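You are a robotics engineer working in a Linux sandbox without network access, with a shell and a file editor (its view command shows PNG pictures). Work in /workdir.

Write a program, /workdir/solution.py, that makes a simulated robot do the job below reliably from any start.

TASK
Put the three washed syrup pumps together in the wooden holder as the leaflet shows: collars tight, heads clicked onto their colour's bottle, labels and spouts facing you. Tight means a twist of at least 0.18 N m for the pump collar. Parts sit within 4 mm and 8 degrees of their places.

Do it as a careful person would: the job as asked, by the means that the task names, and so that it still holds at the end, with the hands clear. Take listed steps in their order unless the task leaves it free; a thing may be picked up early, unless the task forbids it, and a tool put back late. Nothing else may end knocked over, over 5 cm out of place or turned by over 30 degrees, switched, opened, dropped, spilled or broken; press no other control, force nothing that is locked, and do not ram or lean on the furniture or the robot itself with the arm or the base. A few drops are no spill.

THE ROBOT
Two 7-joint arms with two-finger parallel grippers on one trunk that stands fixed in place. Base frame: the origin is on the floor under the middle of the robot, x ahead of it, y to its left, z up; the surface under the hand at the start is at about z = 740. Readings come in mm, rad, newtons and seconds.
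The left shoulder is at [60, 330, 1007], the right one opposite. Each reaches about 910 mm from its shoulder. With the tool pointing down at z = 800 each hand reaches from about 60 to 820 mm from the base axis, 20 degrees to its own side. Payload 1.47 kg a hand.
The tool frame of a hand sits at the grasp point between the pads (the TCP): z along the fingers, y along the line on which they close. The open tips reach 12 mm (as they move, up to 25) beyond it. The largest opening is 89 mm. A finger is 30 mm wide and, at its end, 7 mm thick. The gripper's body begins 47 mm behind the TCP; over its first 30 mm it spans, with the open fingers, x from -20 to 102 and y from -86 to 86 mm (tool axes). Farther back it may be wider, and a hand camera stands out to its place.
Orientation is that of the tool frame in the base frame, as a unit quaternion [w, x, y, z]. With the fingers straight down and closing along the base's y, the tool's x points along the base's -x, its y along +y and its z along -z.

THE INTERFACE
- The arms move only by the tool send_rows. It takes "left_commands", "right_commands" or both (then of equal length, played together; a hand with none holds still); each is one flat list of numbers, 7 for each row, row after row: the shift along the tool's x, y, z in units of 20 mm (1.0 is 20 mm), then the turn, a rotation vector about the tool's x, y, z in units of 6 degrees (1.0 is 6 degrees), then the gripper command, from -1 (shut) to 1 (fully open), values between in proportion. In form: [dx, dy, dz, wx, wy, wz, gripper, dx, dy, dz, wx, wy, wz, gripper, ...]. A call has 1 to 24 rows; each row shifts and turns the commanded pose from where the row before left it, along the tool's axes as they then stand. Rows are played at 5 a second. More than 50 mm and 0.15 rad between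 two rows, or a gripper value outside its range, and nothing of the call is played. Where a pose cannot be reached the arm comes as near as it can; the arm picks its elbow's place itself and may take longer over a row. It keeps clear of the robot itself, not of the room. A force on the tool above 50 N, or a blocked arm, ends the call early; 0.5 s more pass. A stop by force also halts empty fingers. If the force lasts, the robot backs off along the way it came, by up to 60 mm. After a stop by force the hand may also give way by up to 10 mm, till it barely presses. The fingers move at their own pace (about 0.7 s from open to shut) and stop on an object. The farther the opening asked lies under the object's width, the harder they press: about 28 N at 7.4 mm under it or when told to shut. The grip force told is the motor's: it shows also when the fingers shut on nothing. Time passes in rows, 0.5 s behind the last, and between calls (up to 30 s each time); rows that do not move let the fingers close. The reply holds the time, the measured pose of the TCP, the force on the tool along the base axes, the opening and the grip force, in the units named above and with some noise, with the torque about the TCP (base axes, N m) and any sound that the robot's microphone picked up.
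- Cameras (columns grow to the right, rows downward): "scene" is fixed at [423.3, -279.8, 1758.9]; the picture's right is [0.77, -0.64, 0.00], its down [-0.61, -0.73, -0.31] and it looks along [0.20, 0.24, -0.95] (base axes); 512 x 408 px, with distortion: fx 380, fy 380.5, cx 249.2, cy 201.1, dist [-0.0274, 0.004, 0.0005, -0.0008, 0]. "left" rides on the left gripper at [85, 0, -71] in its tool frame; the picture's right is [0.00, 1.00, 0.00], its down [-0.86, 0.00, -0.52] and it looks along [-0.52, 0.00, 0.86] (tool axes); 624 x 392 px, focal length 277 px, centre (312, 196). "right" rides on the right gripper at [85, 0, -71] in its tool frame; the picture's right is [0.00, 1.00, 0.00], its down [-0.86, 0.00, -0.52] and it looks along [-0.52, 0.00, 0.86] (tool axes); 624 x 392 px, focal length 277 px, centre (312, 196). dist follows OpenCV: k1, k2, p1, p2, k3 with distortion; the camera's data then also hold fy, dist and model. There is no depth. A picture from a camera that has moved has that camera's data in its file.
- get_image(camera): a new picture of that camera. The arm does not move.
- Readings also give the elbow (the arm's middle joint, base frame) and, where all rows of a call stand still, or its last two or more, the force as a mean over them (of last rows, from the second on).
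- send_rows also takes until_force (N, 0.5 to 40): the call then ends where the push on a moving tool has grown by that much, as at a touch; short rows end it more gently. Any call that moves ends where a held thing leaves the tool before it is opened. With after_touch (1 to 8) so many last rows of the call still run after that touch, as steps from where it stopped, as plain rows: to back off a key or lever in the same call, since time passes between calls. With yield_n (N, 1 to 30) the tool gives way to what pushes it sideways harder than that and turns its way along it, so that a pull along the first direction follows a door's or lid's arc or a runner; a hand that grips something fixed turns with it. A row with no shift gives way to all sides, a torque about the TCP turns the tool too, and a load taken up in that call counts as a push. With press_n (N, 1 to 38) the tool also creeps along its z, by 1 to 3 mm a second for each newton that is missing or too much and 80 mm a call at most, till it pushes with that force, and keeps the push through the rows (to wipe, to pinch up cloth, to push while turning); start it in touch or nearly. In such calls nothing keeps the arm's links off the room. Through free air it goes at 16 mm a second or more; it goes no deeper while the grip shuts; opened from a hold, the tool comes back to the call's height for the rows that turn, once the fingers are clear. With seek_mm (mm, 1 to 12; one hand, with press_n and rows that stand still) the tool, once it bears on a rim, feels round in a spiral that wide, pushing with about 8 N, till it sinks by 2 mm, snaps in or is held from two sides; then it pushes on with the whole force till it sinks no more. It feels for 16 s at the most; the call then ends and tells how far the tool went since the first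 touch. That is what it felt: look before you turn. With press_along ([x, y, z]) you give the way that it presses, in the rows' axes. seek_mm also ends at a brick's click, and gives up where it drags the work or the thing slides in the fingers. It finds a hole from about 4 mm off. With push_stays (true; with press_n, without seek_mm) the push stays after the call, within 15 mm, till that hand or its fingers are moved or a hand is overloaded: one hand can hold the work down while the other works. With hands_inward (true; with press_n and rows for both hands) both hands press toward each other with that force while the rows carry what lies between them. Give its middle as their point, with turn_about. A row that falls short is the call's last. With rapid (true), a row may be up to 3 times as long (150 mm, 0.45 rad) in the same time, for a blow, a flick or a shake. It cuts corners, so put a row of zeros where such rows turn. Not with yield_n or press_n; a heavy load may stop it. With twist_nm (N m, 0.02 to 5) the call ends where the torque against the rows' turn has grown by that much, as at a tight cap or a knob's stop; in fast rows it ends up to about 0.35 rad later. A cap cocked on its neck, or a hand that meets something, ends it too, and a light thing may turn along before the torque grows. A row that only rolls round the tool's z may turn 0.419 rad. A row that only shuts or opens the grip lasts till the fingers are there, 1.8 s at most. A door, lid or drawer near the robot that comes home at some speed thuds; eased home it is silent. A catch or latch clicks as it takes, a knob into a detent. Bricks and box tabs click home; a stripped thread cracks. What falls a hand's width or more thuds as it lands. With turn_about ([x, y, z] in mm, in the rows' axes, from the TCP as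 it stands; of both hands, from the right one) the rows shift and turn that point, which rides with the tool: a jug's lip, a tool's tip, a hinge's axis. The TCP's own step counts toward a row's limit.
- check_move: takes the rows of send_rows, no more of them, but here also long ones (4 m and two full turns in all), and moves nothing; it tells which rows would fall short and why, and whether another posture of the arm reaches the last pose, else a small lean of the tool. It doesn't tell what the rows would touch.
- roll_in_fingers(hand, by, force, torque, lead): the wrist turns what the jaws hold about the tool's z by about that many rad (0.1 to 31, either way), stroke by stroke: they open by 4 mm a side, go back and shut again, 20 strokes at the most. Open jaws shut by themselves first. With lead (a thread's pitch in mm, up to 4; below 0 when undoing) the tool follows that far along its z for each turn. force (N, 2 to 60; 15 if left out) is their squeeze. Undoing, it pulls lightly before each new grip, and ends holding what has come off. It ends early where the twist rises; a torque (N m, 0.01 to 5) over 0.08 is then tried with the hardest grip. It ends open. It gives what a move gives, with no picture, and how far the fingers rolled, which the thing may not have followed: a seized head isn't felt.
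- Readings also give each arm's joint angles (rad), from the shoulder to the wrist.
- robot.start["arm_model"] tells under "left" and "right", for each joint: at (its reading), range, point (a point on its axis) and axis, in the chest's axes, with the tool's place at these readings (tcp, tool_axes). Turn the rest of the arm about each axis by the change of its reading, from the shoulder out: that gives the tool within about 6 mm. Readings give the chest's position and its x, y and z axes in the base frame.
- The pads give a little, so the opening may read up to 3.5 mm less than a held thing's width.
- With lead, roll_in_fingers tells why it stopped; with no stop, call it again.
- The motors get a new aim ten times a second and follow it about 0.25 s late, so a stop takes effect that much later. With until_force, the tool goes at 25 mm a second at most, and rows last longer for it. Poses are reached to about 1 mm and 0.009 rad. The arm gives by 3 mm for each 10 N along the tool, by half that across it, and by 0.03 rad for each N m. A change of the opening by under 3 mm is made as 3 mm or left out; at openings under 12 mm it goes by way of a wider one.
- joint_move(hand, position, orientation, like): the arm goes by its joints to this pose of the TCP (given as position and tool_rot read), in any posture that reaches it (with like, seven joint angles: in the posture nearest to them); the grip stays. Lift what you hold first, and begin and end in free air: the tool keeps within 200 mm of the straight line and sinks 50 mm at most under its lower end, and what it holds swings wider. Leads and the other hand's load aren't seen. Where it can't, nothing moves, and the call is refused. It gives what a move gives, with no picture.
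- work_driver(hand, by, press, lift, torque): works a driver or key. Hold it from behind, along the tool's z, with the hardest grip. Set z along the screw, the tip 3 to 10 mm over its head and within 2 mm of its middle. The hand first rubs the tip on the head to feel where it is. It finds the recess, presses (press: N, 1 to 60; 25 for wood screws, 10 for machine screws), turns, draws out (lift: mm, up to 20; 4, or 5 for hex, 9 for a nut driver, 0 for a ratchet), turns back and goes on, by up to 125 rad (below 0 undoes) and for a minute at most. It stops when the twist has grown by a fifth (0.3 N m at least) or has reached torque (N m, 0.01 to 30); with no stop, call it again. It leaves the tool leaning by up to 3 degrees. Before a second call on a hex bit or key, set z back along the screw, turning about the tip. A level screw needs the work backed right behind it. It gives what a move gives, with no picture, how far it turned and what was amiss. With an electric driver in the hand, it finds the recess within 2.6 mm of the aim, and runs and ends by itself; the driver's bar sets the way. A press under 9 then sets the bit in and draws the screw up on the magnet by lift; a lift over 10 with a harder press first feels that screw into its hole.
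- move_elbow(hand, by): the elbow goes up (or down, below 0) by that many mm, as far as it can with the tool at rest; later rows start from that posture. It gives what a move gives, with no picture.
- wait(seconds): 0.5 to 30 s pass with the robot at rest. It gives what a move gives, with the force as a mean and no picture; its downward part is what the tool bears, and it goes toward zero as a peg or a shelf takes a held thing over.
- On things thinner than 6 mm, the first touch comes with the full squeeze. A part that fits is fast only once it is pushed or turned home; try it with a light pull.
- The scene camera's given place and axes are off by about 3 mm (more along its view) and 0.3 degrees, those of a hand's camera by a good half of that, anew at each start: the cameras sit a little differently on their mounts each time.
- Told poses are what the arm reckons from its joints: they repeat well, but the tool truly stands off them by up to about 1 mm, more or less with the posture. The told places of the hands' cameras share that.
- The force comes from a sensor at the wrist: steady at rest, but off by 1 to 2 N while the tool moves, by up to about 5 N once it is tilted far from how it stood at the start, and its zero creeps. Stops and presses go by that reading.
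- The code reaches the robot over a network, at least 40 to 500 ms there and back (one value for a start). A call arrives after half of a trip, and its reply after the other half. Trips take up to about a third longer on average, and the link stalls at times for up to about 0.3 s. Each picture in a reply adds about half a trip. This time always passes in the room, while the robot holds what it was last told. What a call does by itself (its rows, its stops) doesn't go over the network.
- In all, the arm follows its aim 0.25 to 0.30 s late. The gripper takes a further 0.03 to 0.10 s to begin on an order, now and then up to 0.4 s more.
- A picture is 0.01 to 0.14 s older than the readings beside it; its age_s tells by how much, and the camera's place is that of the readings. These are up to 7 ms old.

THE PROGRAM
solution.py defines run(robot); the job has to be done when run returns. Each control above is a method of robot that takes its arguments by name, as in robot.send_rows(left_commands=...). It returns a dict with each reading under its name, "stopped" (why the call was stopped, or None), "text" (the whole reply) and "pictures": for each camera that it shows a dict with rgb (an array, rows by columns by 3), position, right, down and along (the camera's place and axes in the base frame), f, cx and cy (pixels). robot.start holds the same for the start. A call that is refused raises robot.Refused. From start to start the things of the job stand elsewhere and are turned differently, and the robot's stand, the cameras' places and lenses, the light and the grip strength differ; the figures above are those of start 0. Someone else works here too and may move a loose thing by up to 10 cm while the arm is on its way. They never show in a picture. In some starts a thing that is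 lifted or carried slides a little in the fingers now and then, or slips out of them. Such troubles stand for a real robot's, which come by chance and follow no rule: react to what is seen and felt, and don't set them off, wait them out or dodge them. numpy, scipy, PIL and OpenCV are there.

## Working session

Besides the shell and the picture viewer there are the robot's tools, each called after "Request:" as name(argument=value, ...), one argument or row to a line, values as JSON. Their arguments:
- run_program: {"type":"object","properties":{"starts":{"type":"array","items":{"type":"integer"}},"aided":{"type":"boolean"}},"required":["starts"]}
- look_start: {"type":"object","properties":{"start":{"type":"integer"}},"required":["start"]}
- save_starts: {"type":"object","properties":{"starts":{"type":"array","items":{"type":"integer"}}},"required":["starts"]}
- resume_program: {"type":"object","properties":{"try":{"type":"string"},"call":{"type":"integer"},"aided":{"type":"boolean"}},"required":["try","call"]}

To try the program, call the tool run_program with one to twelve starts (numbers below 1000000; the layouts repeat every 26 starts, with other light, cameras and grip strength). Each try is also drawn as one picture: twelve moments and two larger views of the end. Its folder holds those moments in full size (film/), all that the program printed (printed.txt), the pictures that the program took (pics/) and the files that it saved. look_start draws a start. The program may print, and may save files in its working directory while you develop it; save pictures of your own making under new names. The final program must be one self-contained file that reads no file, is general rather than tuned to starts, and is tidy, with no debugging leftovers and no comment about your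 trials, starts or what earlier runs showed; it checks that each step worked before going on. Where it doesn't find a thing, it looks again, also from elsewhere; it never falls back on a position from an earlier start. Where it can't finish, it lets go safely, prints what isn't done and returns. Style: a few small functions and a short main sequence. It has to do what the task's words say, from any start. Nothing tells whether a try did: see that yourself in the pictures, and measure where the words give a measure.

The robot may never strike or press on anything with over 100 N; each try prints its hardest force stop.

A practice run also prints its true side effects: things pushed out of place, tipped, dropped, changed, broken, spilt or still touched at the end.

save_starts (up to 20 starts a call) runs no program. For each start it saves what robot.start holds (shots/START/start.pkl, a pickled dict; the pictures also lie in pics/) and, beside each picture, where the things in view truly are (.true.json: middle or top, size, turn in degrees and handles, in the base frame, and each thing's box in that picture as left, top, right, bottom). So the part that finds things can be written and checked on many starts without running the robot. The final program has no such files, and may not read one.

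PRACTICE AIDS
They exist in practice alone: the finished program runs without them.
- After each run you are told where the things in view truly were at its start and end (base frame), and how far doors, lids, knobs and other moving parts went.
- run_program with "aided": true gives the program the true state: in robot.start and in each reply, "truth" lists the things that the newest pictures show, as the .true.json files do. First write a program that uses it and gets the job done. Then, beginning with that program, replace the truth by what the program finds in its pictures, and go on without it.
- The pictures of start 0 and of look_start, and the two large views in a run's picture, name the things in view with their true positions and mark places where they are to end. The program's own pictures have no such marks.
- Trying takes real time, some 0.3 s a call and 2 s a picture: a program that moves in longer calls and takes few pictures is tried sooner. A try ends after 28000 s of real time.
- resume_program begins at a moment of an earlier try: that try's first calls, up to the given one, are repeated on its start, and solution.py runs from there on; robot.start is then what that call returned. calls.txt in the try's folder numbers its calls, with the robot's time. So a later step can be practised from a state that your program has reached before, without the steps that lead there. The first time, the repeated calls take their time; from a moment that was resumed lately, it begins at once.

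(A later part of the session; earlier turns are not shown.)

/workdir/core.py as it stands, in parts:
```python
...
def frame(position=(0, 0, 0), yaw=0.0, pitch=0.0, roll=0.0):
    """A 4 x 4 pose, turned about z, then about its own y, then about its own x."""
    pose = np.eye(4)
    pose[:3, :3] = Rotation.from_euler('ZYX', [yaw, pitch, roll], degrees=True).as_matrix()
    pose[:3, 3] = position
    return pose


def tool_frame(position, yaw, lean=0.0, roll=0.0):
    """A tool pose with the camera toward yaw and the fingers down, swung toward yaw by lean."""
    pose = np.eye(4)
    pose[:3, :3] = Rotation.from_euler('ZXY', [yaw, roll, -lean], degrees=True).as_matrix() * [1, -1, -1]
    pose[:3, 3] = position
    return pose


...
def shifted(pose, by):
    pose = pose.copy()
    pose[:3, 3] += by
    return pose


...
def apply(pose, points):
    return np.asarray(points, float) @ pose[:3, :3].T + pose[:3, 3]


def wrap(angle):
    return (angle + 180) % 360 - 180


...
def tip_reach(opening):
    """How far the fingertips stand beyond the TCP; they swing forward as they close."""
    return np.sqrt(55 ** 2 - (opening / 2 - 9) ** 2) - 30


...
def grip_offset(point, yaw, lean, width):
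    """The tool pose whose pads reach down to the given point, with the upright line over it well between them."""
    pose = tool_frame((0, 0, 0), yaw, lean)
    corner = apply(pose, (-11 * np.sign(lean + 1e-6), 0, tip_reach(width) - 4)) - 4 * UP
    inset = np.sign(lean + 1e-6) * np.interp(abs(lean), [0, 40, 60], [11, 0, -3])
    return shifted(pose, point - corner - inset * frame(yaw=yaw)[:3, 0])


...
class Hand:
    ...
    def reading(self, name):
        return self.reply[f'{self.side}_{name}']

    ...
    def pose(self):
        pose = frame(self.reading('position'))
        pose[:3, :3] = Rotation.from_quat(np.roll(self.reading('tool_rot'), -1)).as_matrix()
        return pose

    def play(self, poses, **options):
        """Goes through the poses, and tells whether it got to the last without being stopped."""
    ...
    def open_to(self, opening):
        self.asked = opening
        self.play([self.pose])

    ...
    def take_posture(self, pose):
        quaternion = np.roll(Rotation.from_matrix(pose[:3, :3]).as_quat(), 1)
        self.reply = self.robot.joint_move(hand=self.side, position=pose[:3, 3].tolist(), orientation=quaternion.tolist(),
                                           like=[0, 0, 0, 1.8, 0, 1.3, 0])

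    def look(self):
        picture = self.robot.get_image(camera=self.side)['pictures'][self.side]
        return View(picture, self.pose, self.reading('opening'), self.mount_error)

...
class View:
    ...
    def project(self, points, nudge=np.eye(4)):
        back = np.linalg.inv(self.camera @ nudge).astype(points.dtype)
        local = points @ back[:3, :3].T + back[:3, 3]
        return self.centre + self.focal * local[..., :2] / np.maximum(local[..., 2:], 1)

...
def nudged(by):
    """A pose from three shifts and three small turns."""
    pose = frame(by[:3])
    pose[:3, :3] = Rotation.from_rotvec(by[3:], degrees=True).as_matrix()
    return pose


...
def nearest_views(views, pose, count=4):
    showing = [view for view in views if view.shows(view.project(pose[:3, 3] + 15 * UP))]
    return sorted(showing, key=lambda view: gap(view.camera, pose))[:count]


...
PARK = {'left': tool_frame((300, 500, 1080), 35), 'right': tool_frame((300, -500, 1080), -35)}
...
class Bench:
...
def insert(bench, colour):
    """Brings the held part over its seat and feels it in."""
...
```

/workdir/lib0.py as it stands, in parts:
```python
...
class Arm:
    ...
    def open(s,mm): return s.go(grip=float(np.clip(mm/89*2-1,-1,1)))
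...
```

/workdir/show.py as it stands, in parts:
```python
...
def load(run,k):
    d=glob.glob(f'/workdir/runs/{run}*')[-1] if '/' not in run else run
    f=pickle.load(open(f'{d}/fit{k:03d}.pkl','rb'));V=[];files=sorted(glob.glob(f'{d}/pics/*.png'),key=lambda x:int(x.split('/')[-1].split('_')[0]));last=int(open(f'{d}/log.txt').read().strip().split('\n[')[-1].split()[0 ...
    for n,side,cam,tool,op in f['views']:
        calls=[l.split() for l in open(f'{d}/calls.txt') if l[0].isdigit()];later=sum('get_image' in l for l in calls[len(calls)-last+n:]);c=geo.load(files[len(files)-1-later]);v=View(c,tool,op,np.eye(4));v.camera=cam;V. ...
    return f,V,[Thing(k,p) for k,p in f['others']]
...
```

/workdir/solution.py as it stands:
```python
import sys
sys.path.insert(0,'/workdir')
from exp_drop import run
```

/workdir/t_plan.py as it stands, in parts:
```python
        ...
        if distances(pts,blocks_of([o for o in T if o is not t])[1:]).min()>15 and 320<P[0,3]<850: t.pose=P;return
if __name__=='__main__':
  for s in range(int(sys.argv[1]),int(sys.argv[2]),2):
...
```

Request:
run_program(
  starts=[0,1,2,3,5,7,9,11],
  aided=true,
)

```text
start 0: the program ran to its end; ended at 292 s after 155 calls; force stops 0; side effects: none; picture: runs/023_start0/film.png
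truly, at the start (base frame, mm): vanilla pump bottle middle [654.0, -138.0, 803.0], turned 105.0 degrees; pump barrel middle [668.0, -249.0, 816.0], turned -54.0 degrees; pump piston middle [438.0, -284.0, 776.0], turned -96.0 degrees; cherry pump bottle middle [629.0, 150.0, 803.0], turned -42.0 degrees; pump barrel middle [698.0, -290.0, 816.0], turned -54.0 degrees; pump piston middle [432.0, -334.0, 776.0], turned -96.0 degrees; mint pump bottle middle [689.0, 259.0, 803.0], turned -112.0 degrees; pump barrel middle [727.0, -330.0, 816.0], turned -54.0 degrees; pump piston middle [427.0, -384.0, 776.0], turned -96.0 degrees; pump collar middle [689.0, 44.0, 753.0], turned 91.0 degrees; yellow pump head middle [706.0, -42.0, 752.0], turned -115.0 degrees; pump collar middle [464.0, -106.0, 753.0], turned 165.0 degrees; red pump head middle [510.0, 346.0, 752.0], turned -153.0 degrees; pump collar middle [620.0, 302.0, 753.0], turned -83.0 degrees; green pump head middle [749.0, 104.0, 752.0], turned 159.0 degrees; peg board middle [530.0, 180.0, 756.0], turned -90.0 degrees
truly, at the end (base frame, mm): vanilla pump bottle middle [654.0, -138.0, 803.0], turned 105.0 degrees; pump barrel middle [668.0, -249.0, 816.0], turned -54.0 degrees; pump piston middle [526.0, -264.0, 746.0], turned -146.0 degrees; cherry pump bottle middle [723.0, 45.0, 765.0], turned 145.0 degrees; pump barrel middle [478.0, -216.0, 748.0], turned 26.0 degrees; pump piston middle [432.0, -334.0, 776.0], turned -96.0 degrees; mint pump bottle middle [689.0, 259.0, 803.0], turned -112.0 degrees; pump barrel middle [727.0, -330.0, 816.0], turned -54.0 degrees; pump piston middle [427.0, -384.0, 776.0], turned -96.0 degrees; pump collar middle [362.0, 25.0, 753.0], turned 73.0 degrees; yellow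 pump head middle [569.0, -9.0, 773.0], turned 139.0 degrees; pump collar middle [464.0, -106.0, 753.0], turned 165.0 degrees; red pump head middle [444.0, 126.0, 750.0], turned 30.0 degrees; pump collar middle [620.0, 302.0, 753.0], turned -83.0 degrees; green pump head middle [749.0, 104.0, 752.0], turned 159.0 degrees; piston holder middle [432.0, -334.0, 752.0], turned -96.0 degrees

start 1: the program ran to its end; ended at 268 s after 161 calls; force stops 0; side effects: none; picture: runs/023_start1/film.png
truly, at the start (base frame, mm): vanilla pump bottle middle [641.0, 156.0, 803.0], turned -133.0 degrees; pump barrel middle [667.0, -193.0, 816.0], turned -53.0 degrees; pump piston middle [447.0, -319.0, 776.0], turned -126.0 degrees; cherry pump bottle middle [377.0, 112.0, 803.0], turned -131.0 degrees; pump barrel middle [698.0, -233.0, 816.0], turned -53.0 degrees; pump piston middle [418.0, -360.0, 776.0], turned -126.0 degrees; mint pump bottle middle [760.0, -57.0, 803.0], turned -153.0 degrees; pump barrel middle [728.0, -273.0, 816.0], turned -53.0 degrees; pump piston middle [389.0, -400.0, 776.0], turned -126.0 degrees; pump collar middle [427.0, -68.0, 753.0], turned 52.0 degrees; yellow pump head middle [801.0, 207.0, 752.0], turned 50.0 degrees; pump collar middle [656.0, 44.0, 753.0], turned -20.0 degrees; red pump head middle [755.0, 66.0, 752.0], turned -162.0 degrees; pump collar middle [512.0, 319.0, 753.0], turned 65.0 degrees; green pump head middle [736.0, 266.0, 752.0], turned 89.0 degrees; peg board middle [530.0, 130.0, 756.0], turned -90.0 degrees
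truly, at the end (base frame, mm): vanilla pump bottle middle [641.0, 156.0, 803.0], turned -133.0 degrees; pump barrel middle [667.0, -194.0, 816.0], turned -53.0 degrees; pump piston middle [447.0, -320.0, 776.0], turned -114.0 degrees; cherry pump bottle middle [377.0, 112.0, 803.0], turned -131.0 degrees; pump barrel middle [698.0, -233.0, 816.0], turned -35.0 degrees; pump piston middle [418.0, -360.0, 776.0], turned -126.0 degrees; mint pump bottle middle [541.0, -79.0, 801.0], turned 21.0 degrees; pump barrel middle [728.0, -273.0, 816.0], turned -53.0 degrees; pump piston middle [389.0, -400.0, 776.0], turned -126.0 degrees; pump collar middle [427.0, -68.0, 753.0], turned 52.0 degrees; yellow pump head middle [801.0, 207.0, 752.0], turned 50.0 degrees; pump collar middle [757.0, 9.0, 758.0], turned -109.0 degrees; red pump head middle [557.0, 17.0, 752.0], turned 100.0 degrees; pump collar middle [512.0, 319.0, 753.0], turned 65.0 degrees; green pump head middle [634.0, 316.0, 752.0], turned 12.0 degrees; piston holder middle [418.0, -360.0, 752.0], turned -126.0 degrees

start 2: the program ran to its end; ended at 244 s after 161 calls; force stops 0; side effects: none; picture: runs/023_start2/film.png
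truly, at the start (base frame, mm): vanilla pump bottle middle [768.0, 217.0, 803.0], turned -137.0 degrees; pump barrel middle [661.0, -363.0, 816.0], turned -91.0 degrees; pump piston middle [535.0, -466.0, 776.0], turned -81.0 degrees; cherry pump bottle middle [813.0, 128.0, 803.0], turned -82.0 degrees; pump barrel middle [661.0, -413.0, 816.0], turned -91.0 degrees; pump piston middle [543.0, -516.0, 776.0], turned -81.0 degrees; mint pump bottle middle [669.0, -44.0, 803.0], turned -77.0 degrees; pump barrel middle [660.0, -463.0, 816.0], turned -91.0 degrees; pump piston middle [551.0, -565.0, 776.0], turned -81.0 degrees; pump collar middle [410.0, -176.0, 753.0], turned -153.0 degrees; yellow pump head middle [432.0, 72.0, 752.0], turned -28.0 degrees; pump collar middle [600.0, 94.0, 753.0], turned 12.0 degrees; red pump head middle [620.0, 231.0, 752.0], turned 133.0 degrees; pump collar middle [685.0, -214.0, 753.0], turned 78.0 degrees; green pump head middle [782.0, 17.0, 752.0], turned 15.0 degrees; peg board middle [530.0, 80.0, 756.0], turned -90.0 degrees
truly, at the end (base frame, mm): vanilla pump bottle middle [768.0, 217.0, 803.0], turned -137.0 degrees; pump barrel middle [661.0, -363.0, 816.0], turned -91.0 degrees; pump piston middle [525.0, -369.0, 746.0], turned 177.0 degrees; cherry pump bottle middle [727.0, 1.0, 765.0], turned -153.0 degrees; pump barrel middle [661.0, -413.0, 816.0], turned -100.0 degrees; pump piston middle [543.0, -516.0, 776.0], turned -81.0 degrees; mint pump bottle middle [680.0, -70.0, 803.0], turned -107.0 degrees; pump barrel middle [660.0, -463.0, 816.0], turned -91.0 degrees; pump piston middle [551.0, -565.0, 776.0], turned -81.0 degrees; pump collar middle [410.0, -176.0, 753.0], turned -153.0 degrees; yellow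 pump head middle [519.0, -35.0, 752.0], turned 99.0 degrees; pump collar middle [589.0, 98.0, 753.0], turned 11.0 degrees; red pump head middle [649.0, 241.0, 750.0], turned 121.0 degrees; pump collar middle [683.0, -199.0, 753.0], turned 80.0 degrees; green pump head middle [782.0, 17.0, 752.0], turned 15.0 degrees; drying stand middle [661.0, -413.0, 805.0], turned -91.0 degrees

start 3: the program ran to its end; ended at 249 s after 154 calls; force stops 0; side effects: none; picture: runs/023_start3/film.png
truly, at the start (base frame, mm): vanilla pump bottle middle [734.0, 2.0, 803.0], turned 152.0 degrees; pump barrel middle [705.0, -320.0, 816.0], turned -118.0 degrees; pump piston middle [455.0, -403.0, 776.0], turned -79.0 degrees; cherry pump bottle middle [638.0, 48.0, 803.0], turned -37.0 degrees; pump barrel middle [682.0, -364.0, 816.0], turned -118.0 degrees; pump piston middle [464.0, -453.0, 776.0], turned -79.0 degrees; mint pump bottle middle [581.0, 297.0, 803.0], turned -129.0 degrees; pump barrel middle [658.0, -408.0, 816.0], turned -118.0 degrees; pump piston middle [473.0, -502.0, 776.0], turned -79.0 degrees; pump collar middle [402.0, 106.0, 753.0], turned -60.0 degrees; yellow pump head middle [461.0, -87.0, 752.0], turned 48.0 degrees; pump collar middle [751.0, 248.0, 753.0], turned 87.0 degrees; red pump head middle [657.0, -83.0, 752.0], turned -100.0 degrees; pump collar middle [635.0, 192.0, 753.0], turned 162.0 degrees; green pump head middle [471.0, -189.0, 752.0], turned 103.0 degrees; drying stand middle [682.0, -364.0, 805.0], turned -118.0 degrees
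truly, at the end (base frame, mm):

start 5: the program ran to its end; ended at 288 s after 162 calls; force stops 0; side effects: none; picture: runs/023_start5/film.png
truly, at the start (base frame, mm): vanilla pump bottle middle [309.0, -141.0, 803.0], turned -23.0 degrees; pump barrel middle [739.0, -279.0, 816.0], turned -105.0 degrees; pump piston middle [600.0, -472.0, 776.0], turned -89.0 degrees; cherry pump bottle middle [792.0, 107.0, 803.0], turned 4.0 degrees; pump barrel middle [726.0, -328.0, 816.0], turned -105.0 degrees; pump piston middle [601.0, -522.0, 776.0], turned -89.0 degrees; mint pump bottle middle [653.0, -45.0, 803.0], turned -131.0 degrees; pump barrel middle [713.0, -376.0, 816.0], turned -105.0 degrees; pump piston middle [602.0, -572.0, 776.0], turned -89.0 degrees; pump collar middle [720.0, 83.0, 753.0], turned 99.0 degrees; yellow pump head middle [440.0, -126.0, 752.0], turned 154.0 degrees; pump collar middle [717.0, -195.0, 753.0], turned -74.0 degrees; red pump head middle [793.0, 212.0, 752.0], turned 136.0 degrees; pump collar middle [545.0, 213.0, 753.0], turned 39.0 degrees; green pump head middle [629.0, 221.0, 752.0], turned 171.0 degrees; peg board middle [530.0, 80.0, 756.0], turned -90.0 degrees
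truly, at the end (base frame, mm): vanilla pump bottle middle [309.0, -141.0, 803.0], turned -23.0 degrees; pump barrel middle [739.0, -279.0, 816.0], turned -105.0 degrees; pump piston middle [600.0, -472.0, 776.0], turned -89.0 degrees; cherry pump bottle middle [792.0, 107.0, 803.0], turned 4.0 degrees; pump barrel middle [726.0, -328.0, 816.0], turned -141.0 degrees; pump piston middle [601.0, -522.0, 776.0], turned -89.0 degrees; mint pump bottle middle [679.0, 57.0, 783.0], turned 126.0 degrees; pump barrel middle [713.0, -376.0, 816.0], turned -105.0 degrees; pump piston middle [605.0, -556.0, 784.0], turned -82.0 degrees; yellow pump head middle [440.0, -126.0, 752.0], turned 154.0 degrees; pump collar middle [684.0, -145.0, 758.0], turned -112.0 degrees; red pump head middle [735.0, 106.0, 752.0], turned -106.0 degrees; pump collar middle [545.0, 213.0, 753.0], turned 39.0 degrees; green pump head middle [754.0, 6.0, 750.0], turned 133.0 degrees; drying stand middle [726.0, -328.0, 805.0], turned -105.0 degrees; piston holder middle [601.0, -522.0, 752.0], turned -89.0 degrees

start 7: the program ran to its end; ended at 261 s after 157 calls; force stops 0; side effects: none; picture: runs/023_start7/film.png
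truly, at the start (base frame, mm): vanilla pump bottle middle [794.0, 278.0, 803.0], turned -60.0 degrees; pump barrel middle [692.0, -184.0, 816.0], turned -72.0 degrees; pump piston middle [562.0, -342.0, 776.0], turned -102.0 degrees; cherry pump bottle middle [576.0, 333.0, 803.0], turned 8.0 degrees; pump barrel middle [708.0, -231.0, 816.0], turned -72.0 degrees; pump piston middle [551.0, -391.0, 776.0], turned -102.0 degrees; mint pump bottle middle [436.0, 62.0, 803.0], turned -162.0 degrees; pump barrel middle [723.0, -279.0, 816.0], turned -72.0 degrees; pump piston middle [541.0, -440.0, 776.0], turned -102.0 degrees; pump collar middle [612.0, 226.0, 753.0], turned -166.0 degrees; yellow pump head middle [461.0, 274.0, 752.0], turned -125.0 degrees; pump collar middle [753.0, -100.0, 753.0], turned 168.0 degrees; red pump head middle [436.0, 163.0, 752.0], turned -157.0 degrees; pump collar middle [617.0, -70.0, 753.0], turned 73.0 degrees; green pump head middle [685.0, 103.0, 752.0], turned 113.0 degrees; peg board middle [513.0, 186.0, 756.0], turned -93.0 degrees
truly, at the end (base frame, mm): vanilla pump bottle middle [579.0, 108.0, 770.0], turned -54.0 degrees; pump barrel middle [692.0, -184.0, 816.0], turned -72.0 degrees; pump piston middle [594.0, -289.0, 746.0], turned 131.0 degrees; cherry pump bottle middle [576.0, 333.0, 803.0], turned 8.0 degrees; pump barrel middle [707.0, -232.0, 816.0], turned -40.0 degrees; pump piston middle [551.0, -391.0, 776.0], turned -102.0 degrees; mint pump bottle middle [436.0, 62.0, 803.0], turned -162.0 degrees; pump barrel middle [723.0, -279.0, 816.0], turned -72.0 degrees; pump piston middle [541.0, -440.0, 776.0], turned -102.0 degrees; pump collar middle [612.0, 226.0, 753.0], turned -166.0 degrees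; yellow pump head middle [395.0, 323.0, 752.0], turned -128.0 degrees; red pump head middle [436.0, 163.0, 752.0], turned -157.0 degrees; pump collar middle [617.0, -70.0, 753.0], turned 73.0 degrees; green pump head middle [600.0, 62.0, 750.0], turned -62.0 degrees; piston holder middle [551.0, -391.0, 752.0], turned -102.0 degrees; drying stand middle [708.0, -231.0, 805.0], turned -72.0 degrees

start 9: the program ran to its end; ended at 254 s after 155 calls; force stops 0; side effects: none; picture: runs/023_start9/film.png
truly, at the start (base frame, mm): vanilla pump bottle middle [676.0, -169.0, 803.0], turned 16.0 degrees; pump barrel middle [694.0, -271.0, 816.0], turned -69.0 degrees; pump piston middle [472.0, -351.0, 776.0], turned -81.0 degrees; cherry pump bottle middle [700.0, -57.0, 803.0], turned 30.0 degrees; pump barrel middle [712.0, -317.0, 816.0], turned -69.0 degrees; pump piston middle [479.0, -401.0, 776.0], turned -81.0 degrees; mint pump bottle middle [658.0, 223.0, 803.0], turned 107.0 degrees; pump barrel middle [730.0, -364.0, 816.0], turned -69.0 degrees; pump piston middle [487.0, -450.0, 776.0], turned -81.0 degrees; pump collar middle [850.0, 185.0, 753.0], turned 102.0 degrees; yellow pump head middle [475.0, -149.0, 752.0], turned -54.0 degrees; pump collar middle [622.0, -47.0, 753.0], turned 63.0 degrees; red pump head middle [416.0, 21.0, 754.0], turned 85.0 degrees; pump collar middle [451.0, 272.0, 753.0], turned -111.0 degrees; green pump head middle [444.0, -53.0, 752.0], turned 123.0 degrees; peg board middle [458.0, 103.0, 756.0], turned -113.0 degrees
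truly, at the end (base frame, mm): vanilla pump bottle middle [674.0, -167.0, 803.0], turned 14.0 degrees; pump barrel middle [695.0, -271.0, 816.0], turned -69.0 degrees; pump piston middle [457.0, -352.0, 785.0], turned -84.0 degrees; cherry pump bottle middle [700.0, -57.0, 803.0], turned 30.0 degrees; pump barrel middle [555.0, -123.0, 785.0], turned 92.0 degrees; pump piston middle [479.0, -401.0, 776.0], turned -81.0 degrees; mint pump bottle middle [658.0, 223.0, 803.0], turned 107.0 degrees; pump barrel middle [730.0, -364.0, 816.0], turned -69.0 degrees; pump piston middle [487.0, -450.0, 776.0], turned -81.0 degrees; pump collar middle [850.0, 185.0, 753.0], turned 102.0 degrees; yellow pump head middle [402.0, -192.0, 752.0], turned -55.0 degrees; pump collar middle [622.0, -47.0, 753.0], turned 63.0 degrees; red pump head middle [425.0, 5.0, 750.0], turned 1.0 degrees; pump collar middle [557.0, 29.0, 753.0], turned -105.0 degrees; green pump head middle [307.0, -40.0, 750.0], turned 162.0 degrees; piston holder middle [479.0, -401.0, 752.0], turned -81.0 degrees

start 11: the program ran to its end; ended at 329 s after 189 calls; force stops 0; side effects: sy head on the floor; picture: runs/023_start11/film.png
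truly, at the start (base frame, mm): vanilla pump bottle middle [729.0, -222.0, 803.0], turned 98.0 degrees; pump barrel middle [726.0, -312.0, 816.0], turned -83.0 degrees; pump piston middle [581.0, -466.0, 776.0], turned -118.0 degrees; cherry pump bottle middle [664.0, -66.0, 803.0], turned 122.0 degrees; pump barrel middle [732.0, -361.0, 816.0], turned -83.0 degrees; pump piston middle [558.0, -510.0, 776.0], turned -118.0 degrees; mint pump bottle middle [815.0, -141.0, 803.0], turned 133.0 degrees; pump barrel middle [738.0, -411.0, 816.0], turned -83.0 degrees; pump piston middle [534.0, -554.0, 776.0], turned -118.0 degrees; pump collar middle [721.0, 38.0, 753.0], turned -106.0 degrees; yellow pump head middle [476.0, -180.0, 752.0], turned 2.0 degrees; pump collar middle [690.0, 128.0, 753.0], turned 107.0 degrees; red pump head middle [523.0, -55.0, 764.0], turned 21.0 degrees; pump collar middle [831.0, 54.0, 753.0], turned -16.0 degrees; green pump head middle [719.0, -158.0, 752.0], turned 81.0 degrees; peg board middle [485.0, -3.0, 756.0], turned -69.0 degrees
truly, at the end (base frame, mm): vanilla pump bottle middle [745.0, -202.0, 765.0], turned 66.0 degrees; pump barrel middle [673.0, -437.0, 751.0], turned -90.0 degrees; pump piston middle [581.0, -466.0, 776.0], turned -118.0 degrees; cherry pump bottle middle [665.0, -68.0, 803.0], turned 125.0 degrees; pump barrel middle [732.0, -361.0, 816.0], turned -83.0 degrees; pump piston middle [557.0, -510.0, 776.0], turned -113.0 degrees; mint pump bottle middle [815.0, -141.0, 803.0], turned 133.0 degrees; pump barrel middle [738.0, -411.0, 816.0], turned -83.0 degrees; pump piston middle [534.0, -554.0, 776.0], turned -118.0 degrees; pump collar middle [721.0, 38.0, 753.0], turned -106.0 degrees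; pump collar middle [604.0, 19.0, 758.0], turned 18.0 degrees; red pump head middle [523.0, -55.0, 764.0], turned 21.0 degrees; pump collar middle [831.0, 54.0, 753.0], turned -16.0 degrees; green pump head middle [717.0, -112.0, 750.0], turned -166.0 degrees; peg board middle [485.0, -3.0, 756.0], turned -69.0 degrees; drying stand middle [732.0, -361.0, 805.0], turned -83.0 degrees
```

```bash
cd /workdir; for s in 0 1 2 3 5 7 9 11; do echo == $s; grep 'dropped\|TROUBLE' runs/023_start$s/log.txt | cut -c1-100 | sed 's/^\[[^]]*\]//' | tr '\n' ';'; echo; python - <<EOF
import pickle,core
th,views,dr,truth=pickle.load(open('runs/023_start$s/drop.pkl','rb'))
tr=truth if isinstance(truth,list) else sum(truth.values(),[]) if isinstance(truth,dict) else []
for t in tr:
    if t.get('tilt',0)>3: print('   ',t['name'],t['centre'],'yaw',t['yaw'],'tilt',t['tilt'],t['foot_top_z'])
EOF
done; ls runs/023_start0/film | head -20
```

```text
== 0
 dropped head row 6 [487.9 185.5 926.8]; dropped head row 8 [488.8  -7.5 930.6]; dropped collar row 8 [484.1   7.3 929.5]; dropped piston row 5 [ 465.6 -241.8  954.7]; dropped barrel row 4 [ 679.4 -264.2 1041.4]; dropped bottle row 5 [540.7  74.4 986.3];
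    pump piston [526.0, -264.0, 746.0] yaw -146.0 tilt 93 [738.0, 755.0]
    cherry pump bottle [723.0, 45.0, 765.0] yaw 145.0 tilt 90 [740.0, 790.0]
    pump barrel [478.0, -216.0, 748.0] yaw 26.0 tilt 85 [726.0, 770.0]
    pump collar [362.0, 25.0, 753.0] yaw 73.0 tilt 180 [740.0, 767.0]
    yellow pump head [569.0, -9.0, 773.0] yaw 139.0 tilt 67 [736.0, 809.0]
    red pump head [444.0, 126.0, 750.0] yaw 30.0 tilt 90 [729.0, 771.0]
== 1
 dropped head row 8 [570.9  35.2 942.2]; dropped head row 3 [692.2 240.2 925.8]; dropped collar row 1 [657.   43.8 893.6]; dropped piston row 4 [ 460.5 -298.3  956.7]; dropped barrel row 4 [ 676.9 -222.5 1041.9]; dropped bottle row 11 [ 550.5 -244.8 1029.8];
    mint pump bottle [541.0, -79.0, 801.0] yaw 21.0 tilt 90 [776.0, 826.0]
    pump collar [757.0, 9.0, 758.0] yaw -109.0 tilt 90 [739.0, 777.0]
    red pump head [557.0, 17.0, 752.0] yaw 100.0 tilt 180 [740.0, 764.0]
    green pump head [634.0, 316.0, 752.0] yaw 12.0 tilt 180 [740.0, 764.0]
== 2
 dropped head row 8 [524.2 -59.7 928.5]; dropped head row 1 [606.8 217.3 894.4]; dropped collar row 1 [ 683.4 -215.6  892.3]; dropped piston row 5 [ 538.1 -406.3  955.7]; dropped barrel row 2 [ 654.3 -403.6 1040.4]; dropped bottle row 8 [ 592.9   52.9 1030.4];
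    pump piston [525.0, -369.0, 746.0] yaw 177.0 tilt 93 [737.0, 756.0]
    cherry pump bottle [727.0, 1.0, 765.0] yaw -153.0 tilt 90 [740.0, 790.0]
    red pump head [649.0, 241.0, 750.0] yaw 121.0 tilt 67 [727.0, 773.0]
== 3
 dropped head row 4 [ 461.1 -198.5  927. ]; dropped head row 4 [ 622.8 -130.1  927.3]; dropped collar row 1 [400.8 105.9 893.7]; dropped piston row 2 [ 473.  -500.2  955.8]; dropped barrel row 1 [ 681.  -362.6 1037.5]; dropped bottle row 2 [637.1  49.3 985.9];
== 5
 dropped head row 6 [674.8 141.6 931.1]; dropped head row 5 [583.7 156.7 926.6]; dropped collar row 6 [ 686.  -196.7  927.9]; dropped piston row 1 [ 601.8 -573.3  926.1]; dropped barrel row 3 [ 709.6 -319.8 1042.6]; dropped bottle row 4 [ 623.6 -116.5  986.4];
    mint pump bottle [679.0, 57.0, 783.0] yaw 126.0 tilt 71 [739.0, 827.0]
    pump piston [605.0, -556.0, 784.0] yaw -82.0 tilt 38 [754.0, 814.0]
    pump collar [684.0, -145.0, 758.0] yaw -112.0 tilt 90 [739.0, 777.0]
    red pump head [735.0, 106.0, 752.0] yaw -106.0 tilt 180 [740.0, 764.0]
    green pump head [754.0, 6.0, 750.0] yaw 133.0 tilt 90 [729.0, 771.0]
== 7
 dropped head row 4 [594.1  63.5 927.1]; dropped head row 3 [447.2 247.1 929.2]; dropped collar row 8 [524.7 -24.4 933.9]; dropped piston row 5 [ 558.  -285.8  955.5]; dropped barrel row 1 [ 707.6 -229.1 1041.3]; dropped bottle row 8 [606.5 125.9 991.8];
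    vanilla pump bottle [579.0, 108.0, 770.0] yaw -54.0 tilt 90 [740.0, 801.0]
    pump piston [594.0, -289.0, 746.0] yaw 131.0 tilt 93 [736.0, 757.0]
    yellow pump head [395.0, 323.0, 752.0] yaw -128.0 tilt 180 [740.0, 764.0]
    green pump head [600.0, 62.0, 750.0] yaw -62.0 tilt 90 [729.0, 771.0]
== 9
 dropped head row 3 [435.3 -71.2 927.1]; dropped head row 1 [ 462.2 -158.9  898.2]; dropped collar row 10 [450.1  -1.  925.1]; dropped piston row 1 [ 471.7 -351.3  926.5]; dropped barrel row 5 [ 684.3 -287.9 1041.2]; dropped bottle row 2 [ 675.5 -165.9  985.7];
    pump piston [457.0, -352.0, 785.0] yaw -84.0 tilt 34 [754.0, 815.0]
    pump barrel [555.0, -123.0, 785.0] yaw 92.0 tilt 89 [767.0, 803.0]
    red pump head [425.0, 5.0, 750.0] yaw 1.0 tilt 90 [729.0, 771.0]
    pump collar [557.0, 29.0, 753.0] yaw -105.0 tilt 180 [740.0, 767.0]
    green pump head [307.0, -40.0, 750.0] yaw 162.0 tilt 90 [729.0, 771.0]
== 11
 dropped head row 11 [ 569.8 -160.3  928.5]; dropped head row 2 [ 700.1 -155.7  926.8]; dropped collar row 8 [484.5  20.  924.8]; dropped piston row 2 [ 556.2 -510.1  955.5]; dropped barrel row 4 [ 708.7 -302.2 1042.5]; dropped bottle row 6 [ 704.1 -228.   987. ];
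    vanilla pump bottle [745.0, -202.0, 765.0] yaw 66.0 tilt 90 [740.0, 790.0]
    pump barrel [673.0, -437.0, 751.0] yaw -90.0 tilt 88 [730.0, 773.0]
    pump collar [604.0, 19.0, 758.0] yaw 18.0 tilt 90 [736.0, 780.0]
    green pump head [717.0, -112.0, 750.0] yaw -166.0 tilt 90 [729.0, 771.0]
00_0s.png
01_19s.png
02_37s.png
03_60s.png
04_94s.png
05_110s.png
06_131s.png
07_157s.png
08_190s.png
09_225s.png
10_267s.png
11_292s.png
```

```bash
cd /workdir; cat > t_dropview.py <<'EOF'
import pickle,core,numpy as np,cv2,sys
from core import *
def load(s,run='023'):
    th,views,dr,truth=pickle.load(open(f'runs/{run}_start{s}/drop.pkl','rb'))
    for v in views:
        v.rgb=v.rgb.astype(np.float32);v.hsv=cv2.cvtColor(v.rgb,cv2.COLOR_RGB2HSV);v.hsv[...,0]=wrap(v.hsv[...,0])
    return th,views,dr,truth or []
if __name__=='__main__':
    tiles=[]
    for s in (0,1,2,5,7,9,11):
        th,views,dr,truth=load(s)
        for t in truth:
            if t.get('tilt',0)>3:
                v=nearest_views(views,frame(t['centre']),1)[0]
                p=v.project(np.array(t['centre'],float));h=60 if 'bottle' in t['name'] or 'barrel' in t['name'] else 36
                im=cv2.getRectSubPix(np.uint8(np.clip(v.rgb*110,0,255)),(2*h,2*h),tuple(map(float,p)))
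                im=cv2.resize(im,(190,190),interpolation=cv2.INTER_CUBIC);cv2.putText(im,f"{s} t{t['tilt']} z{t['centre'][2]:.0f}",(2,12),0,0.45,(255,255,0));tiles.append(im)
    tiles+= [tiles[0]*0]*(-len(tiles)%8)
    cv2.imwrite('v/a.png',np.vstack([np.hstack(tiles[i:i+8]) for i in range(0,len(tiles),8)])[...,::-1])
EOF
python t_dropview.py
```

```text
(no output)
```

View /workdir/v/a.png

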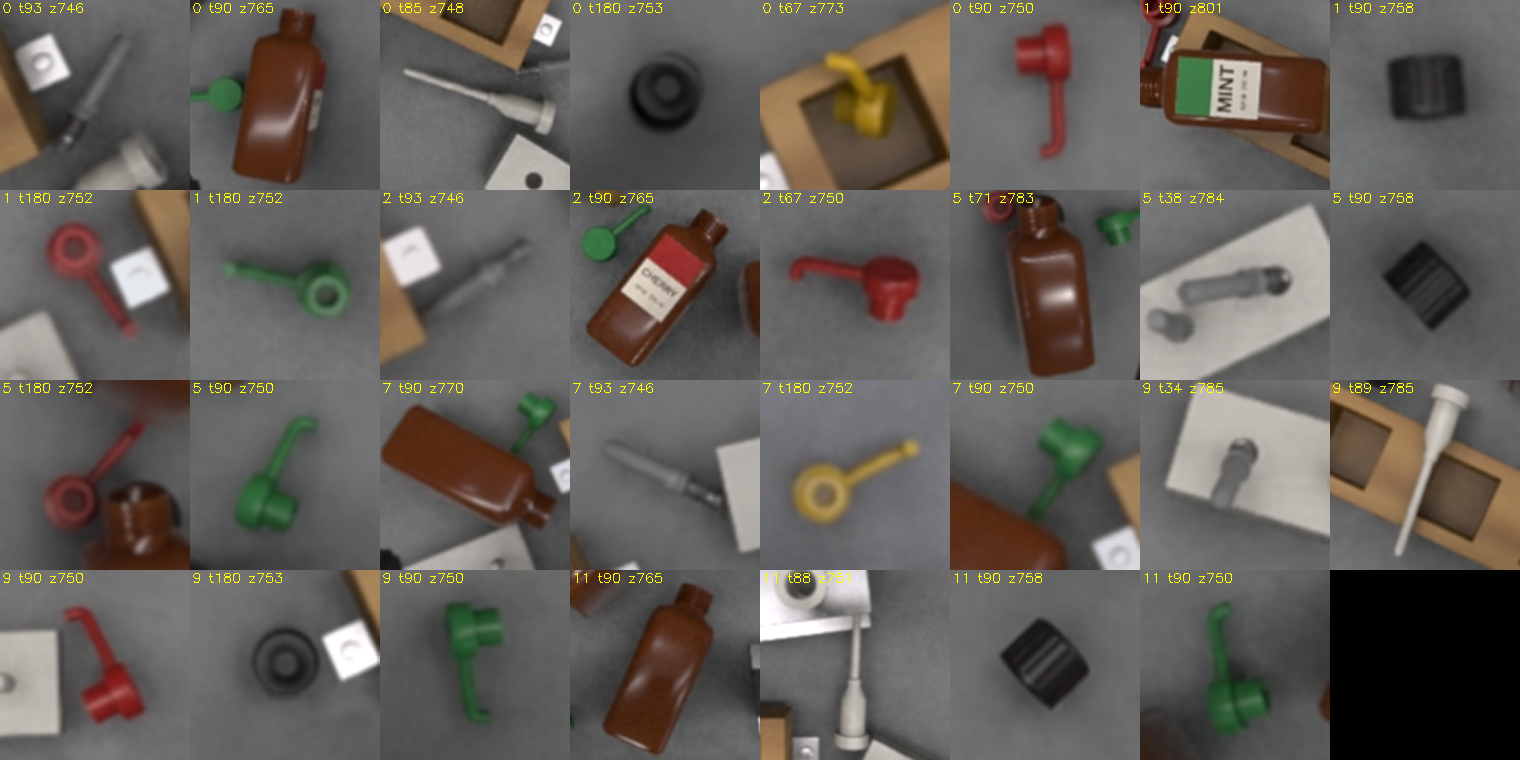

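```bash
cd /workdir; cat > exp_meet.py <<'EOF'
import sys,numpy as np
sys.path.insert(0,'/workdir')
import core
from core import *
np.set_printoptions(precision=2,suppress=True,linewidth=200)
def slerp(a,b,step=20):
    d=np.linalg.inv(a)@b;rv=Rotation.from_matrix(d[:3,:3]).as_rotvec(degrees=True);n=int(np.linalg.norm(d[:3,3])/step)+1
    return [a@nudged(np.append(d[:3,3],rv)*k/n) for k in range(1,n+1)]
def run(robot):
    b=Bench(robot);L,R=b.hands['left'],b.right
    def jm(h,p,tag):
        try: h.take_posture(p);print(tag,h.side,np.array(h.reading('joint angles')),'miss',np.linalg.norm(h.pose[:3,3]-p[:3,3]).round(1),'elbow',h.reading('elbow'),h.reply['stopped'],'t',h.reply['clock']);return True
        except robot.Refused as e: print(tag,h.side,'REFUSED',str(e)[:200])
    def go(h,p,tag):
        h.play(slerp(h.pose,p)+[p]);print('   ',tag,h.side,np.array(h.reading('joint angles')),'miss',np.linalg.norm(h.pose[:3,3]-p[:3,3]).round(1),[l[:200] for l in h.reply['text'].split('\n') if 'short' in l or 'stopp' in l or 'itself' in l],np.array(h.reading('wrist_force')))
    for h in (L,R): jm(h,PARK[h.side],'park')
    for phi,bb,yawB,width in ((90,60,90,17.4),(180,70,90,17.4),(180,70,-90,35.5),(110,60,180,35.5)):
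        # part frame: x toward A
        part=frame((450,0,1100),90,-bb)
        a=tool_frame((0,0,0),0,-phi);over=np.interp(phi,[90,135,180],[8,0,-15]);a=shifted(a,np.array((-over,0,9.5))-apply(a,(-15,0,tip_reach(width))))
        B=part@grip_offset(np.array((0,0,13.5)),yawB,0,26);A=part@a
        L.asked=width;R.asked=46;L.open_to(width);R.open_to(46)
        tag=f'phi{phi} b{bb} yaw{yawB}'
        if jm(L,A,tag) and jm(R,B@frame((0,0,-100)),tag):
            go(R,B@frame((0,0,-40)),'near');go(R,B,'in');R.look();robot.get_image(camera='scene')
            go(L,A@frame((0,0,-90)),'back')
        jm(R,PARK['right'],'park');jm(L,PARK['left'],'park')
EOF
sed -i 's/exp_drop/exp_meet/' solution.py
```

```text
(no output)
```

Request:
run_program(
  starts=[0],
)

```text
start 0: the program ran to its end; ended at 96 s after 46 calls; force stops 0; side effects: none; picture: runs/024_start0/film.png
truly, at the start (base frame, mm): vanilla pump bottle middle [654.0, -138.0, 803.0], turned 105.0 degrees; pump barrel middle [668.0, -249.0, 816.0], turned -54.0 degrees; pump piston middle [438.0, -284.0, 776.0], turned -96.0 degrees; cherry pump bottle middle [629.0, 150.0, 803.0], turned -42.0 degrees; pump barrel middle [698.0, -290.0, 816.0], turned -54.0 degrees; pump piston middle [432.0, -334.0, 776.0], turned -96.0 degrees; mint pump bottle middle [689.0, 259.0, 803.0], turned -112.0 degrees; pump barrel middle [727.0, -330.0, 816.0], turned -54.0 degrees; pump piston middle [427.0, -384.0, 776.0], turned -96.0 degrees; pump collar middle [689.0, 44.0, 753.0], turned 91.0 degrees; yellow pump head middle [706.0, -42.0, 752.0], turned -115.0 degrees; pump collar middle [464.0, -106.0, 753.0], turned 165.0 degrees; red pump head middle [510.0, 346.0, 752.0], turned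 -153.0 degrees; pump collar middle [620.0, 302.0, 753.0], turned -83.0 degrees; green pump head middle [749.0, 104.0, 752.0], turned 159.0 degrees; peg board middle [530.0, 180.0, 756.0], turned -90.0 degrees
truly, at the end (base frame, mm): vanilla pump bottle middle [654.0, -138.0, 803.0], turned 105.0 degrees; pump barrel middle [668.0, -249.0, 816.0], turned -54.0 degrees; pump piston middle [438.0, -284.0, 776.0], turned -96.0 degrees; cherry pump bottle middle [629.0, 150.0, 803.0], turned -42.0 degrees; pump barrel middle [698.0, -290.0, 816.0], turned -54.0 degrees; pump piston middle [432.0, -334.0, 776.0], turned -96.0 degrees; mint pump bottle middle [689.0, 259.0, 803.0], turned -112.0 degrees; pump barrel middle [727.0, -330.0, 816.0], turned -54.0 degrees; pump piston middle [427.0, -384.0, 776.0], turned -96.0 degrees; pump collar middle [689.0, 44.0, 753.0], turned 91.0 degrees; yellow pump head middle [706.0, -42.0, 752.0], turned -115.0 degrees; pump collar middle [464.0, -106.0, 753.0], turned 165.0 degrees; red pump head middle [510.0, 346.0, 752.0], turned -153.0 degrees; pump collar middle [620.0, 302.0, 753.0], turned -83.0 degrees; green pump head middle [749.0, 104.0, 752.0], turned 159.0 degrees; piston holder middle [432.0, -334.0, 752.0], turned -96.0 degrees

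    in right [ 1.77 -0.88 -1.13  2.27  0.12  0.65 -2.66] miss 0.3 [] [ 0.1 -0.5 -0.1]
    back left [-1.1  -0.5   1.04  1.66  0.96  1.74  1.62] miss 0.8 [] [ 0.  -0.1 -0.3]
park right [-0.53 -0.63 -0.06  2.27 -0.04  1.5   0.04] miss 0.8 elbow [-53.9, -267.1, 1274.9] None t 28.9
park left [-0.53 -0.63 -0.06  2.27 -0.04  1.5   0.04] miss 0.6 elbow [-53.1, 265.8, 1274.8] None t 31.8
phi180 b70 yaw90 left [-1.17  1.1   1.63  2.38  1.38  0.76  0.58] miss 0.6 elbow [210.0, 548.0, 1144.2] None t 38.4
phi180 b70 yaw90 right [-0.98  0.43  1.11  1.75 -2.23 -1.23 -0.27] miss 0.8 elbow [178.0, -421.9, 1263.9] None t 42.5
    near right [-0.84  0.45  1.1   1.79 -2.21 -1.1  -0.27] miss 0.4 [] [ 0.1 -0.3  0. ]
    in right [-0.76  0.48  1.09  1.81 -2.19 -1.   -0.3 ] miss 0.5 [] [ 0.1 -0.5  0. ]
    back left [-1.4   1.08  1.54  2.44  1.16  0.94  0.7 ] miss 1.3 [] [-0.2 -0.3 -0.6]
park right [-0.53 -0.63 -0.06  2.28 -0.04  1.5   0.03] miss 0.8 elbow [-54.0, -267.0, 1275.1] None t 53.0
park left [-0.53 -0.63 -0.06  2.27 -0.04  1.5   0.03] miss 0.8 elbow [-53.1, 266.8, 1275.0] None t 56.3
phi180 b70 yaw-90 left [-1.17  1.09  1.63  2.38  1.38  0.76  0.58] miss 0.2 elbow [209.0, 548.2, 1143.9] None t 62.7
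phi180 b70 yaw-90 right [ 0.56 -0.33 -0.54  2.21  1.1   1.35 -0.3 ] miss 0.4 elbow [30.9, -380.9, 1299.0] None t 65.1
    near right [ 0.62 -0.29 -0.45  2.25  1.2   1.22 -0.33] miss 0.7 [] [ 0.1 -0.3 -0.2]
    in right [ 0.66 -0.25 -0.39  2.26  1.28  1.14 -0.36] miss 0.6 [] [ 0.1 -0.5 -0.1]
    back left [-1.4   1.08  1.53  2.44  1.16  0.95  0.7 ] miss 0.7 [] [ 0.  -0.3 -0.7]
park right [-0.53 -0.62 -0.06  2.27 -0.04  1.5   0.04] miss 0.7 elbow [-53.2, -267.9, 1275.0] None t 73.9
park left [-0.53 -0.63 -0.06  2.27 -0.03  1.49  0.03] miss 0.9 elbow [-53.9, 265.9, 1275.1] None t 77.3
phi110 b60 yaw180 left [-0.86 -0.46  0.99  2.08  1.28  1.43  1.39] miss 0.5 elbow [25.0, 222.0, 1282.1] None t 82.1
phi110 b60 yaw180 right [-0.72 -0.37  0.58  2.06  1.22  1.66  1.31] miss 0.7 elbow [30.8, -265.9, 1295.9] None t 84.7
    near right [-0.66 -0.37  0.68  2.13  1.28  1.51  1.31] miss 0.8 [] [ 0.1 -0.4 -0.2]
    in right [-0.62 -0.36  0.76  2.16  1.33  1.39  1.31] miss 0.4 [] [ 0.  -0.2 -0.3]
    back left [-0.88 -0.45  0.79  1.99  1.18  1.65  1.4 ] miss 1.1 [] [ 0.1 -0.4 -0.3]
park right [-0.54 -0.63 -0.06  2.28 -0.03  1.49  0.03] miss 1.5 elbow [-54.1, -266.0, 1275.1] None t 93.6
park left [-0.53 -0.63 -0.06  2.28 -0.03  1.49  0.03] miss 0.8 elbow [-54.0, 267.0, 1274.1] None t 96.2
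```

```bash
cd /workdir; head -6 runs/024_start0/printed.txt; python - <<'EOF'
import glob,cv2,numpy as np
sc=sorted(glob.glob('runs/024_start0/pics/*scene.png'))[-4:];r=sorted(glob.glob('runs/024_start0/pics/*right.png'))[-4:]
a=np.hstack([cv2.resize(cv2.imread(f)[100:408,50:400],(390,343)) for f in sc]);b=np.hstack([cv2.resize(cv2.imread(f),(390,245)) for f in r])
cv2.imwrite('v/a.png',np.vstack([a,b]))
EOF
```

```text
park left [-0.52 -0.63 -0.07  2.27 -0.04  1.5   0.04] miss 0.6 elbow [-54.1, 267.9, 1275.1] None t 4.1
park right [-0.55 -0.63 -0.05  2.27 -0.03  1.5   0.02] miss 0.5 elbow [-52.1, -265.0, 1275.0] None t 8.1
phi90 b60 yaw90 left [-1.07 -0.59  1.15  1.85  1.06  1.56  1.57] miss 0.8 elbow [32.1, 178.0, 1261.0] None t 14.3
phi90 b60 yaw90 right [ 1.57 -0.97 -1.02  2.18  0.08  0.93 -2.64] miss 0.4 elbow [104.9, -556.1, 1196.1] None t 18.3
    near right [ 1.67 -0.92 -1.07  2.25  0.1   0.76 -2.65] miss 0.5 [] [ 0.3 -0.6  0. ]
    in right [ 1.77 -0.88 -1.13  2.27  0.12  0.65 -2.66] miss 0.3 [] [ 0.1 -0.5 -0.1]
```

View /workdir/v/a.png

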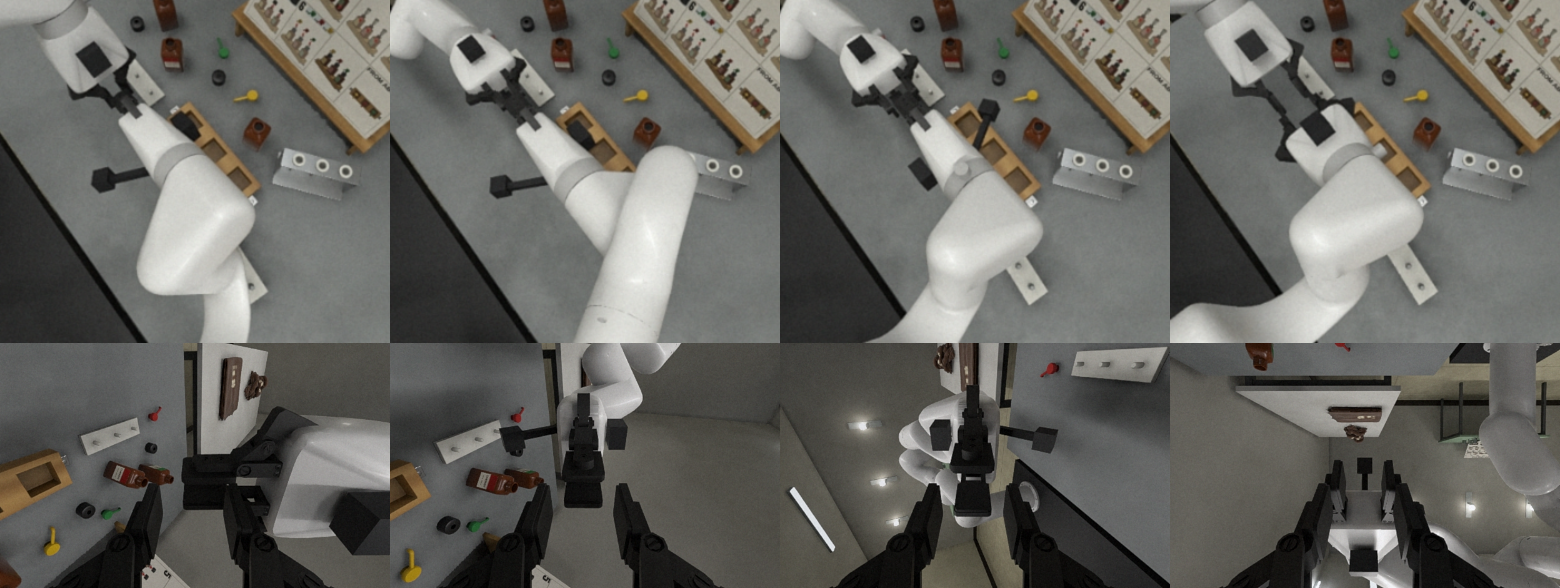

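```bash
cd /workdir; cat > t_thin.py <<'EOF'
from t_dropview import *
tiles=[]
for s in (0,2,5,7,9):
    th,views,dr,truth=load(s)
    for t in truth:
        if t.get('tilt',0)>3 and 'piston' in t['name']:
            col=[]
            for v in nearest_views(views,frame(t['centre']),4)[::3]:
                p=v.project(np.array(t['centre'],float));h=60
                g=np.uint8(np.clip(v.hsv[...,2]*100,0,255));med=cv2.medianBlur(g,25)
                d=np.abs(g/np.maximum(med,1.)-1)
                m=np.clip(cv2.GaussianBlur(np.float32(np.minimum(d,0.15)),(0,0),1.5)/0.08-0.25,0,1)*(v.hsv[...,1]<0.2)*(v.hsv[...,2]<1.45)
                for im in (np.uint8(np.clip(v.rgb*110,0,255)),np.dstack([np.uint8(m*255)]*3)):
                    col.append(cv2.resize(cv2.getRectSubPix(im,(2*h,2*h),tuple(map(float,p))),(220,220),interpolation=cv2.INTER_CUBIC))
            tiles.append(np.vstack(col))
cv2.imwrite('v/a.png',np.hstack(tiles)[...,::-1])
EOF
python t_thin.py
```

```text
(no output)
```

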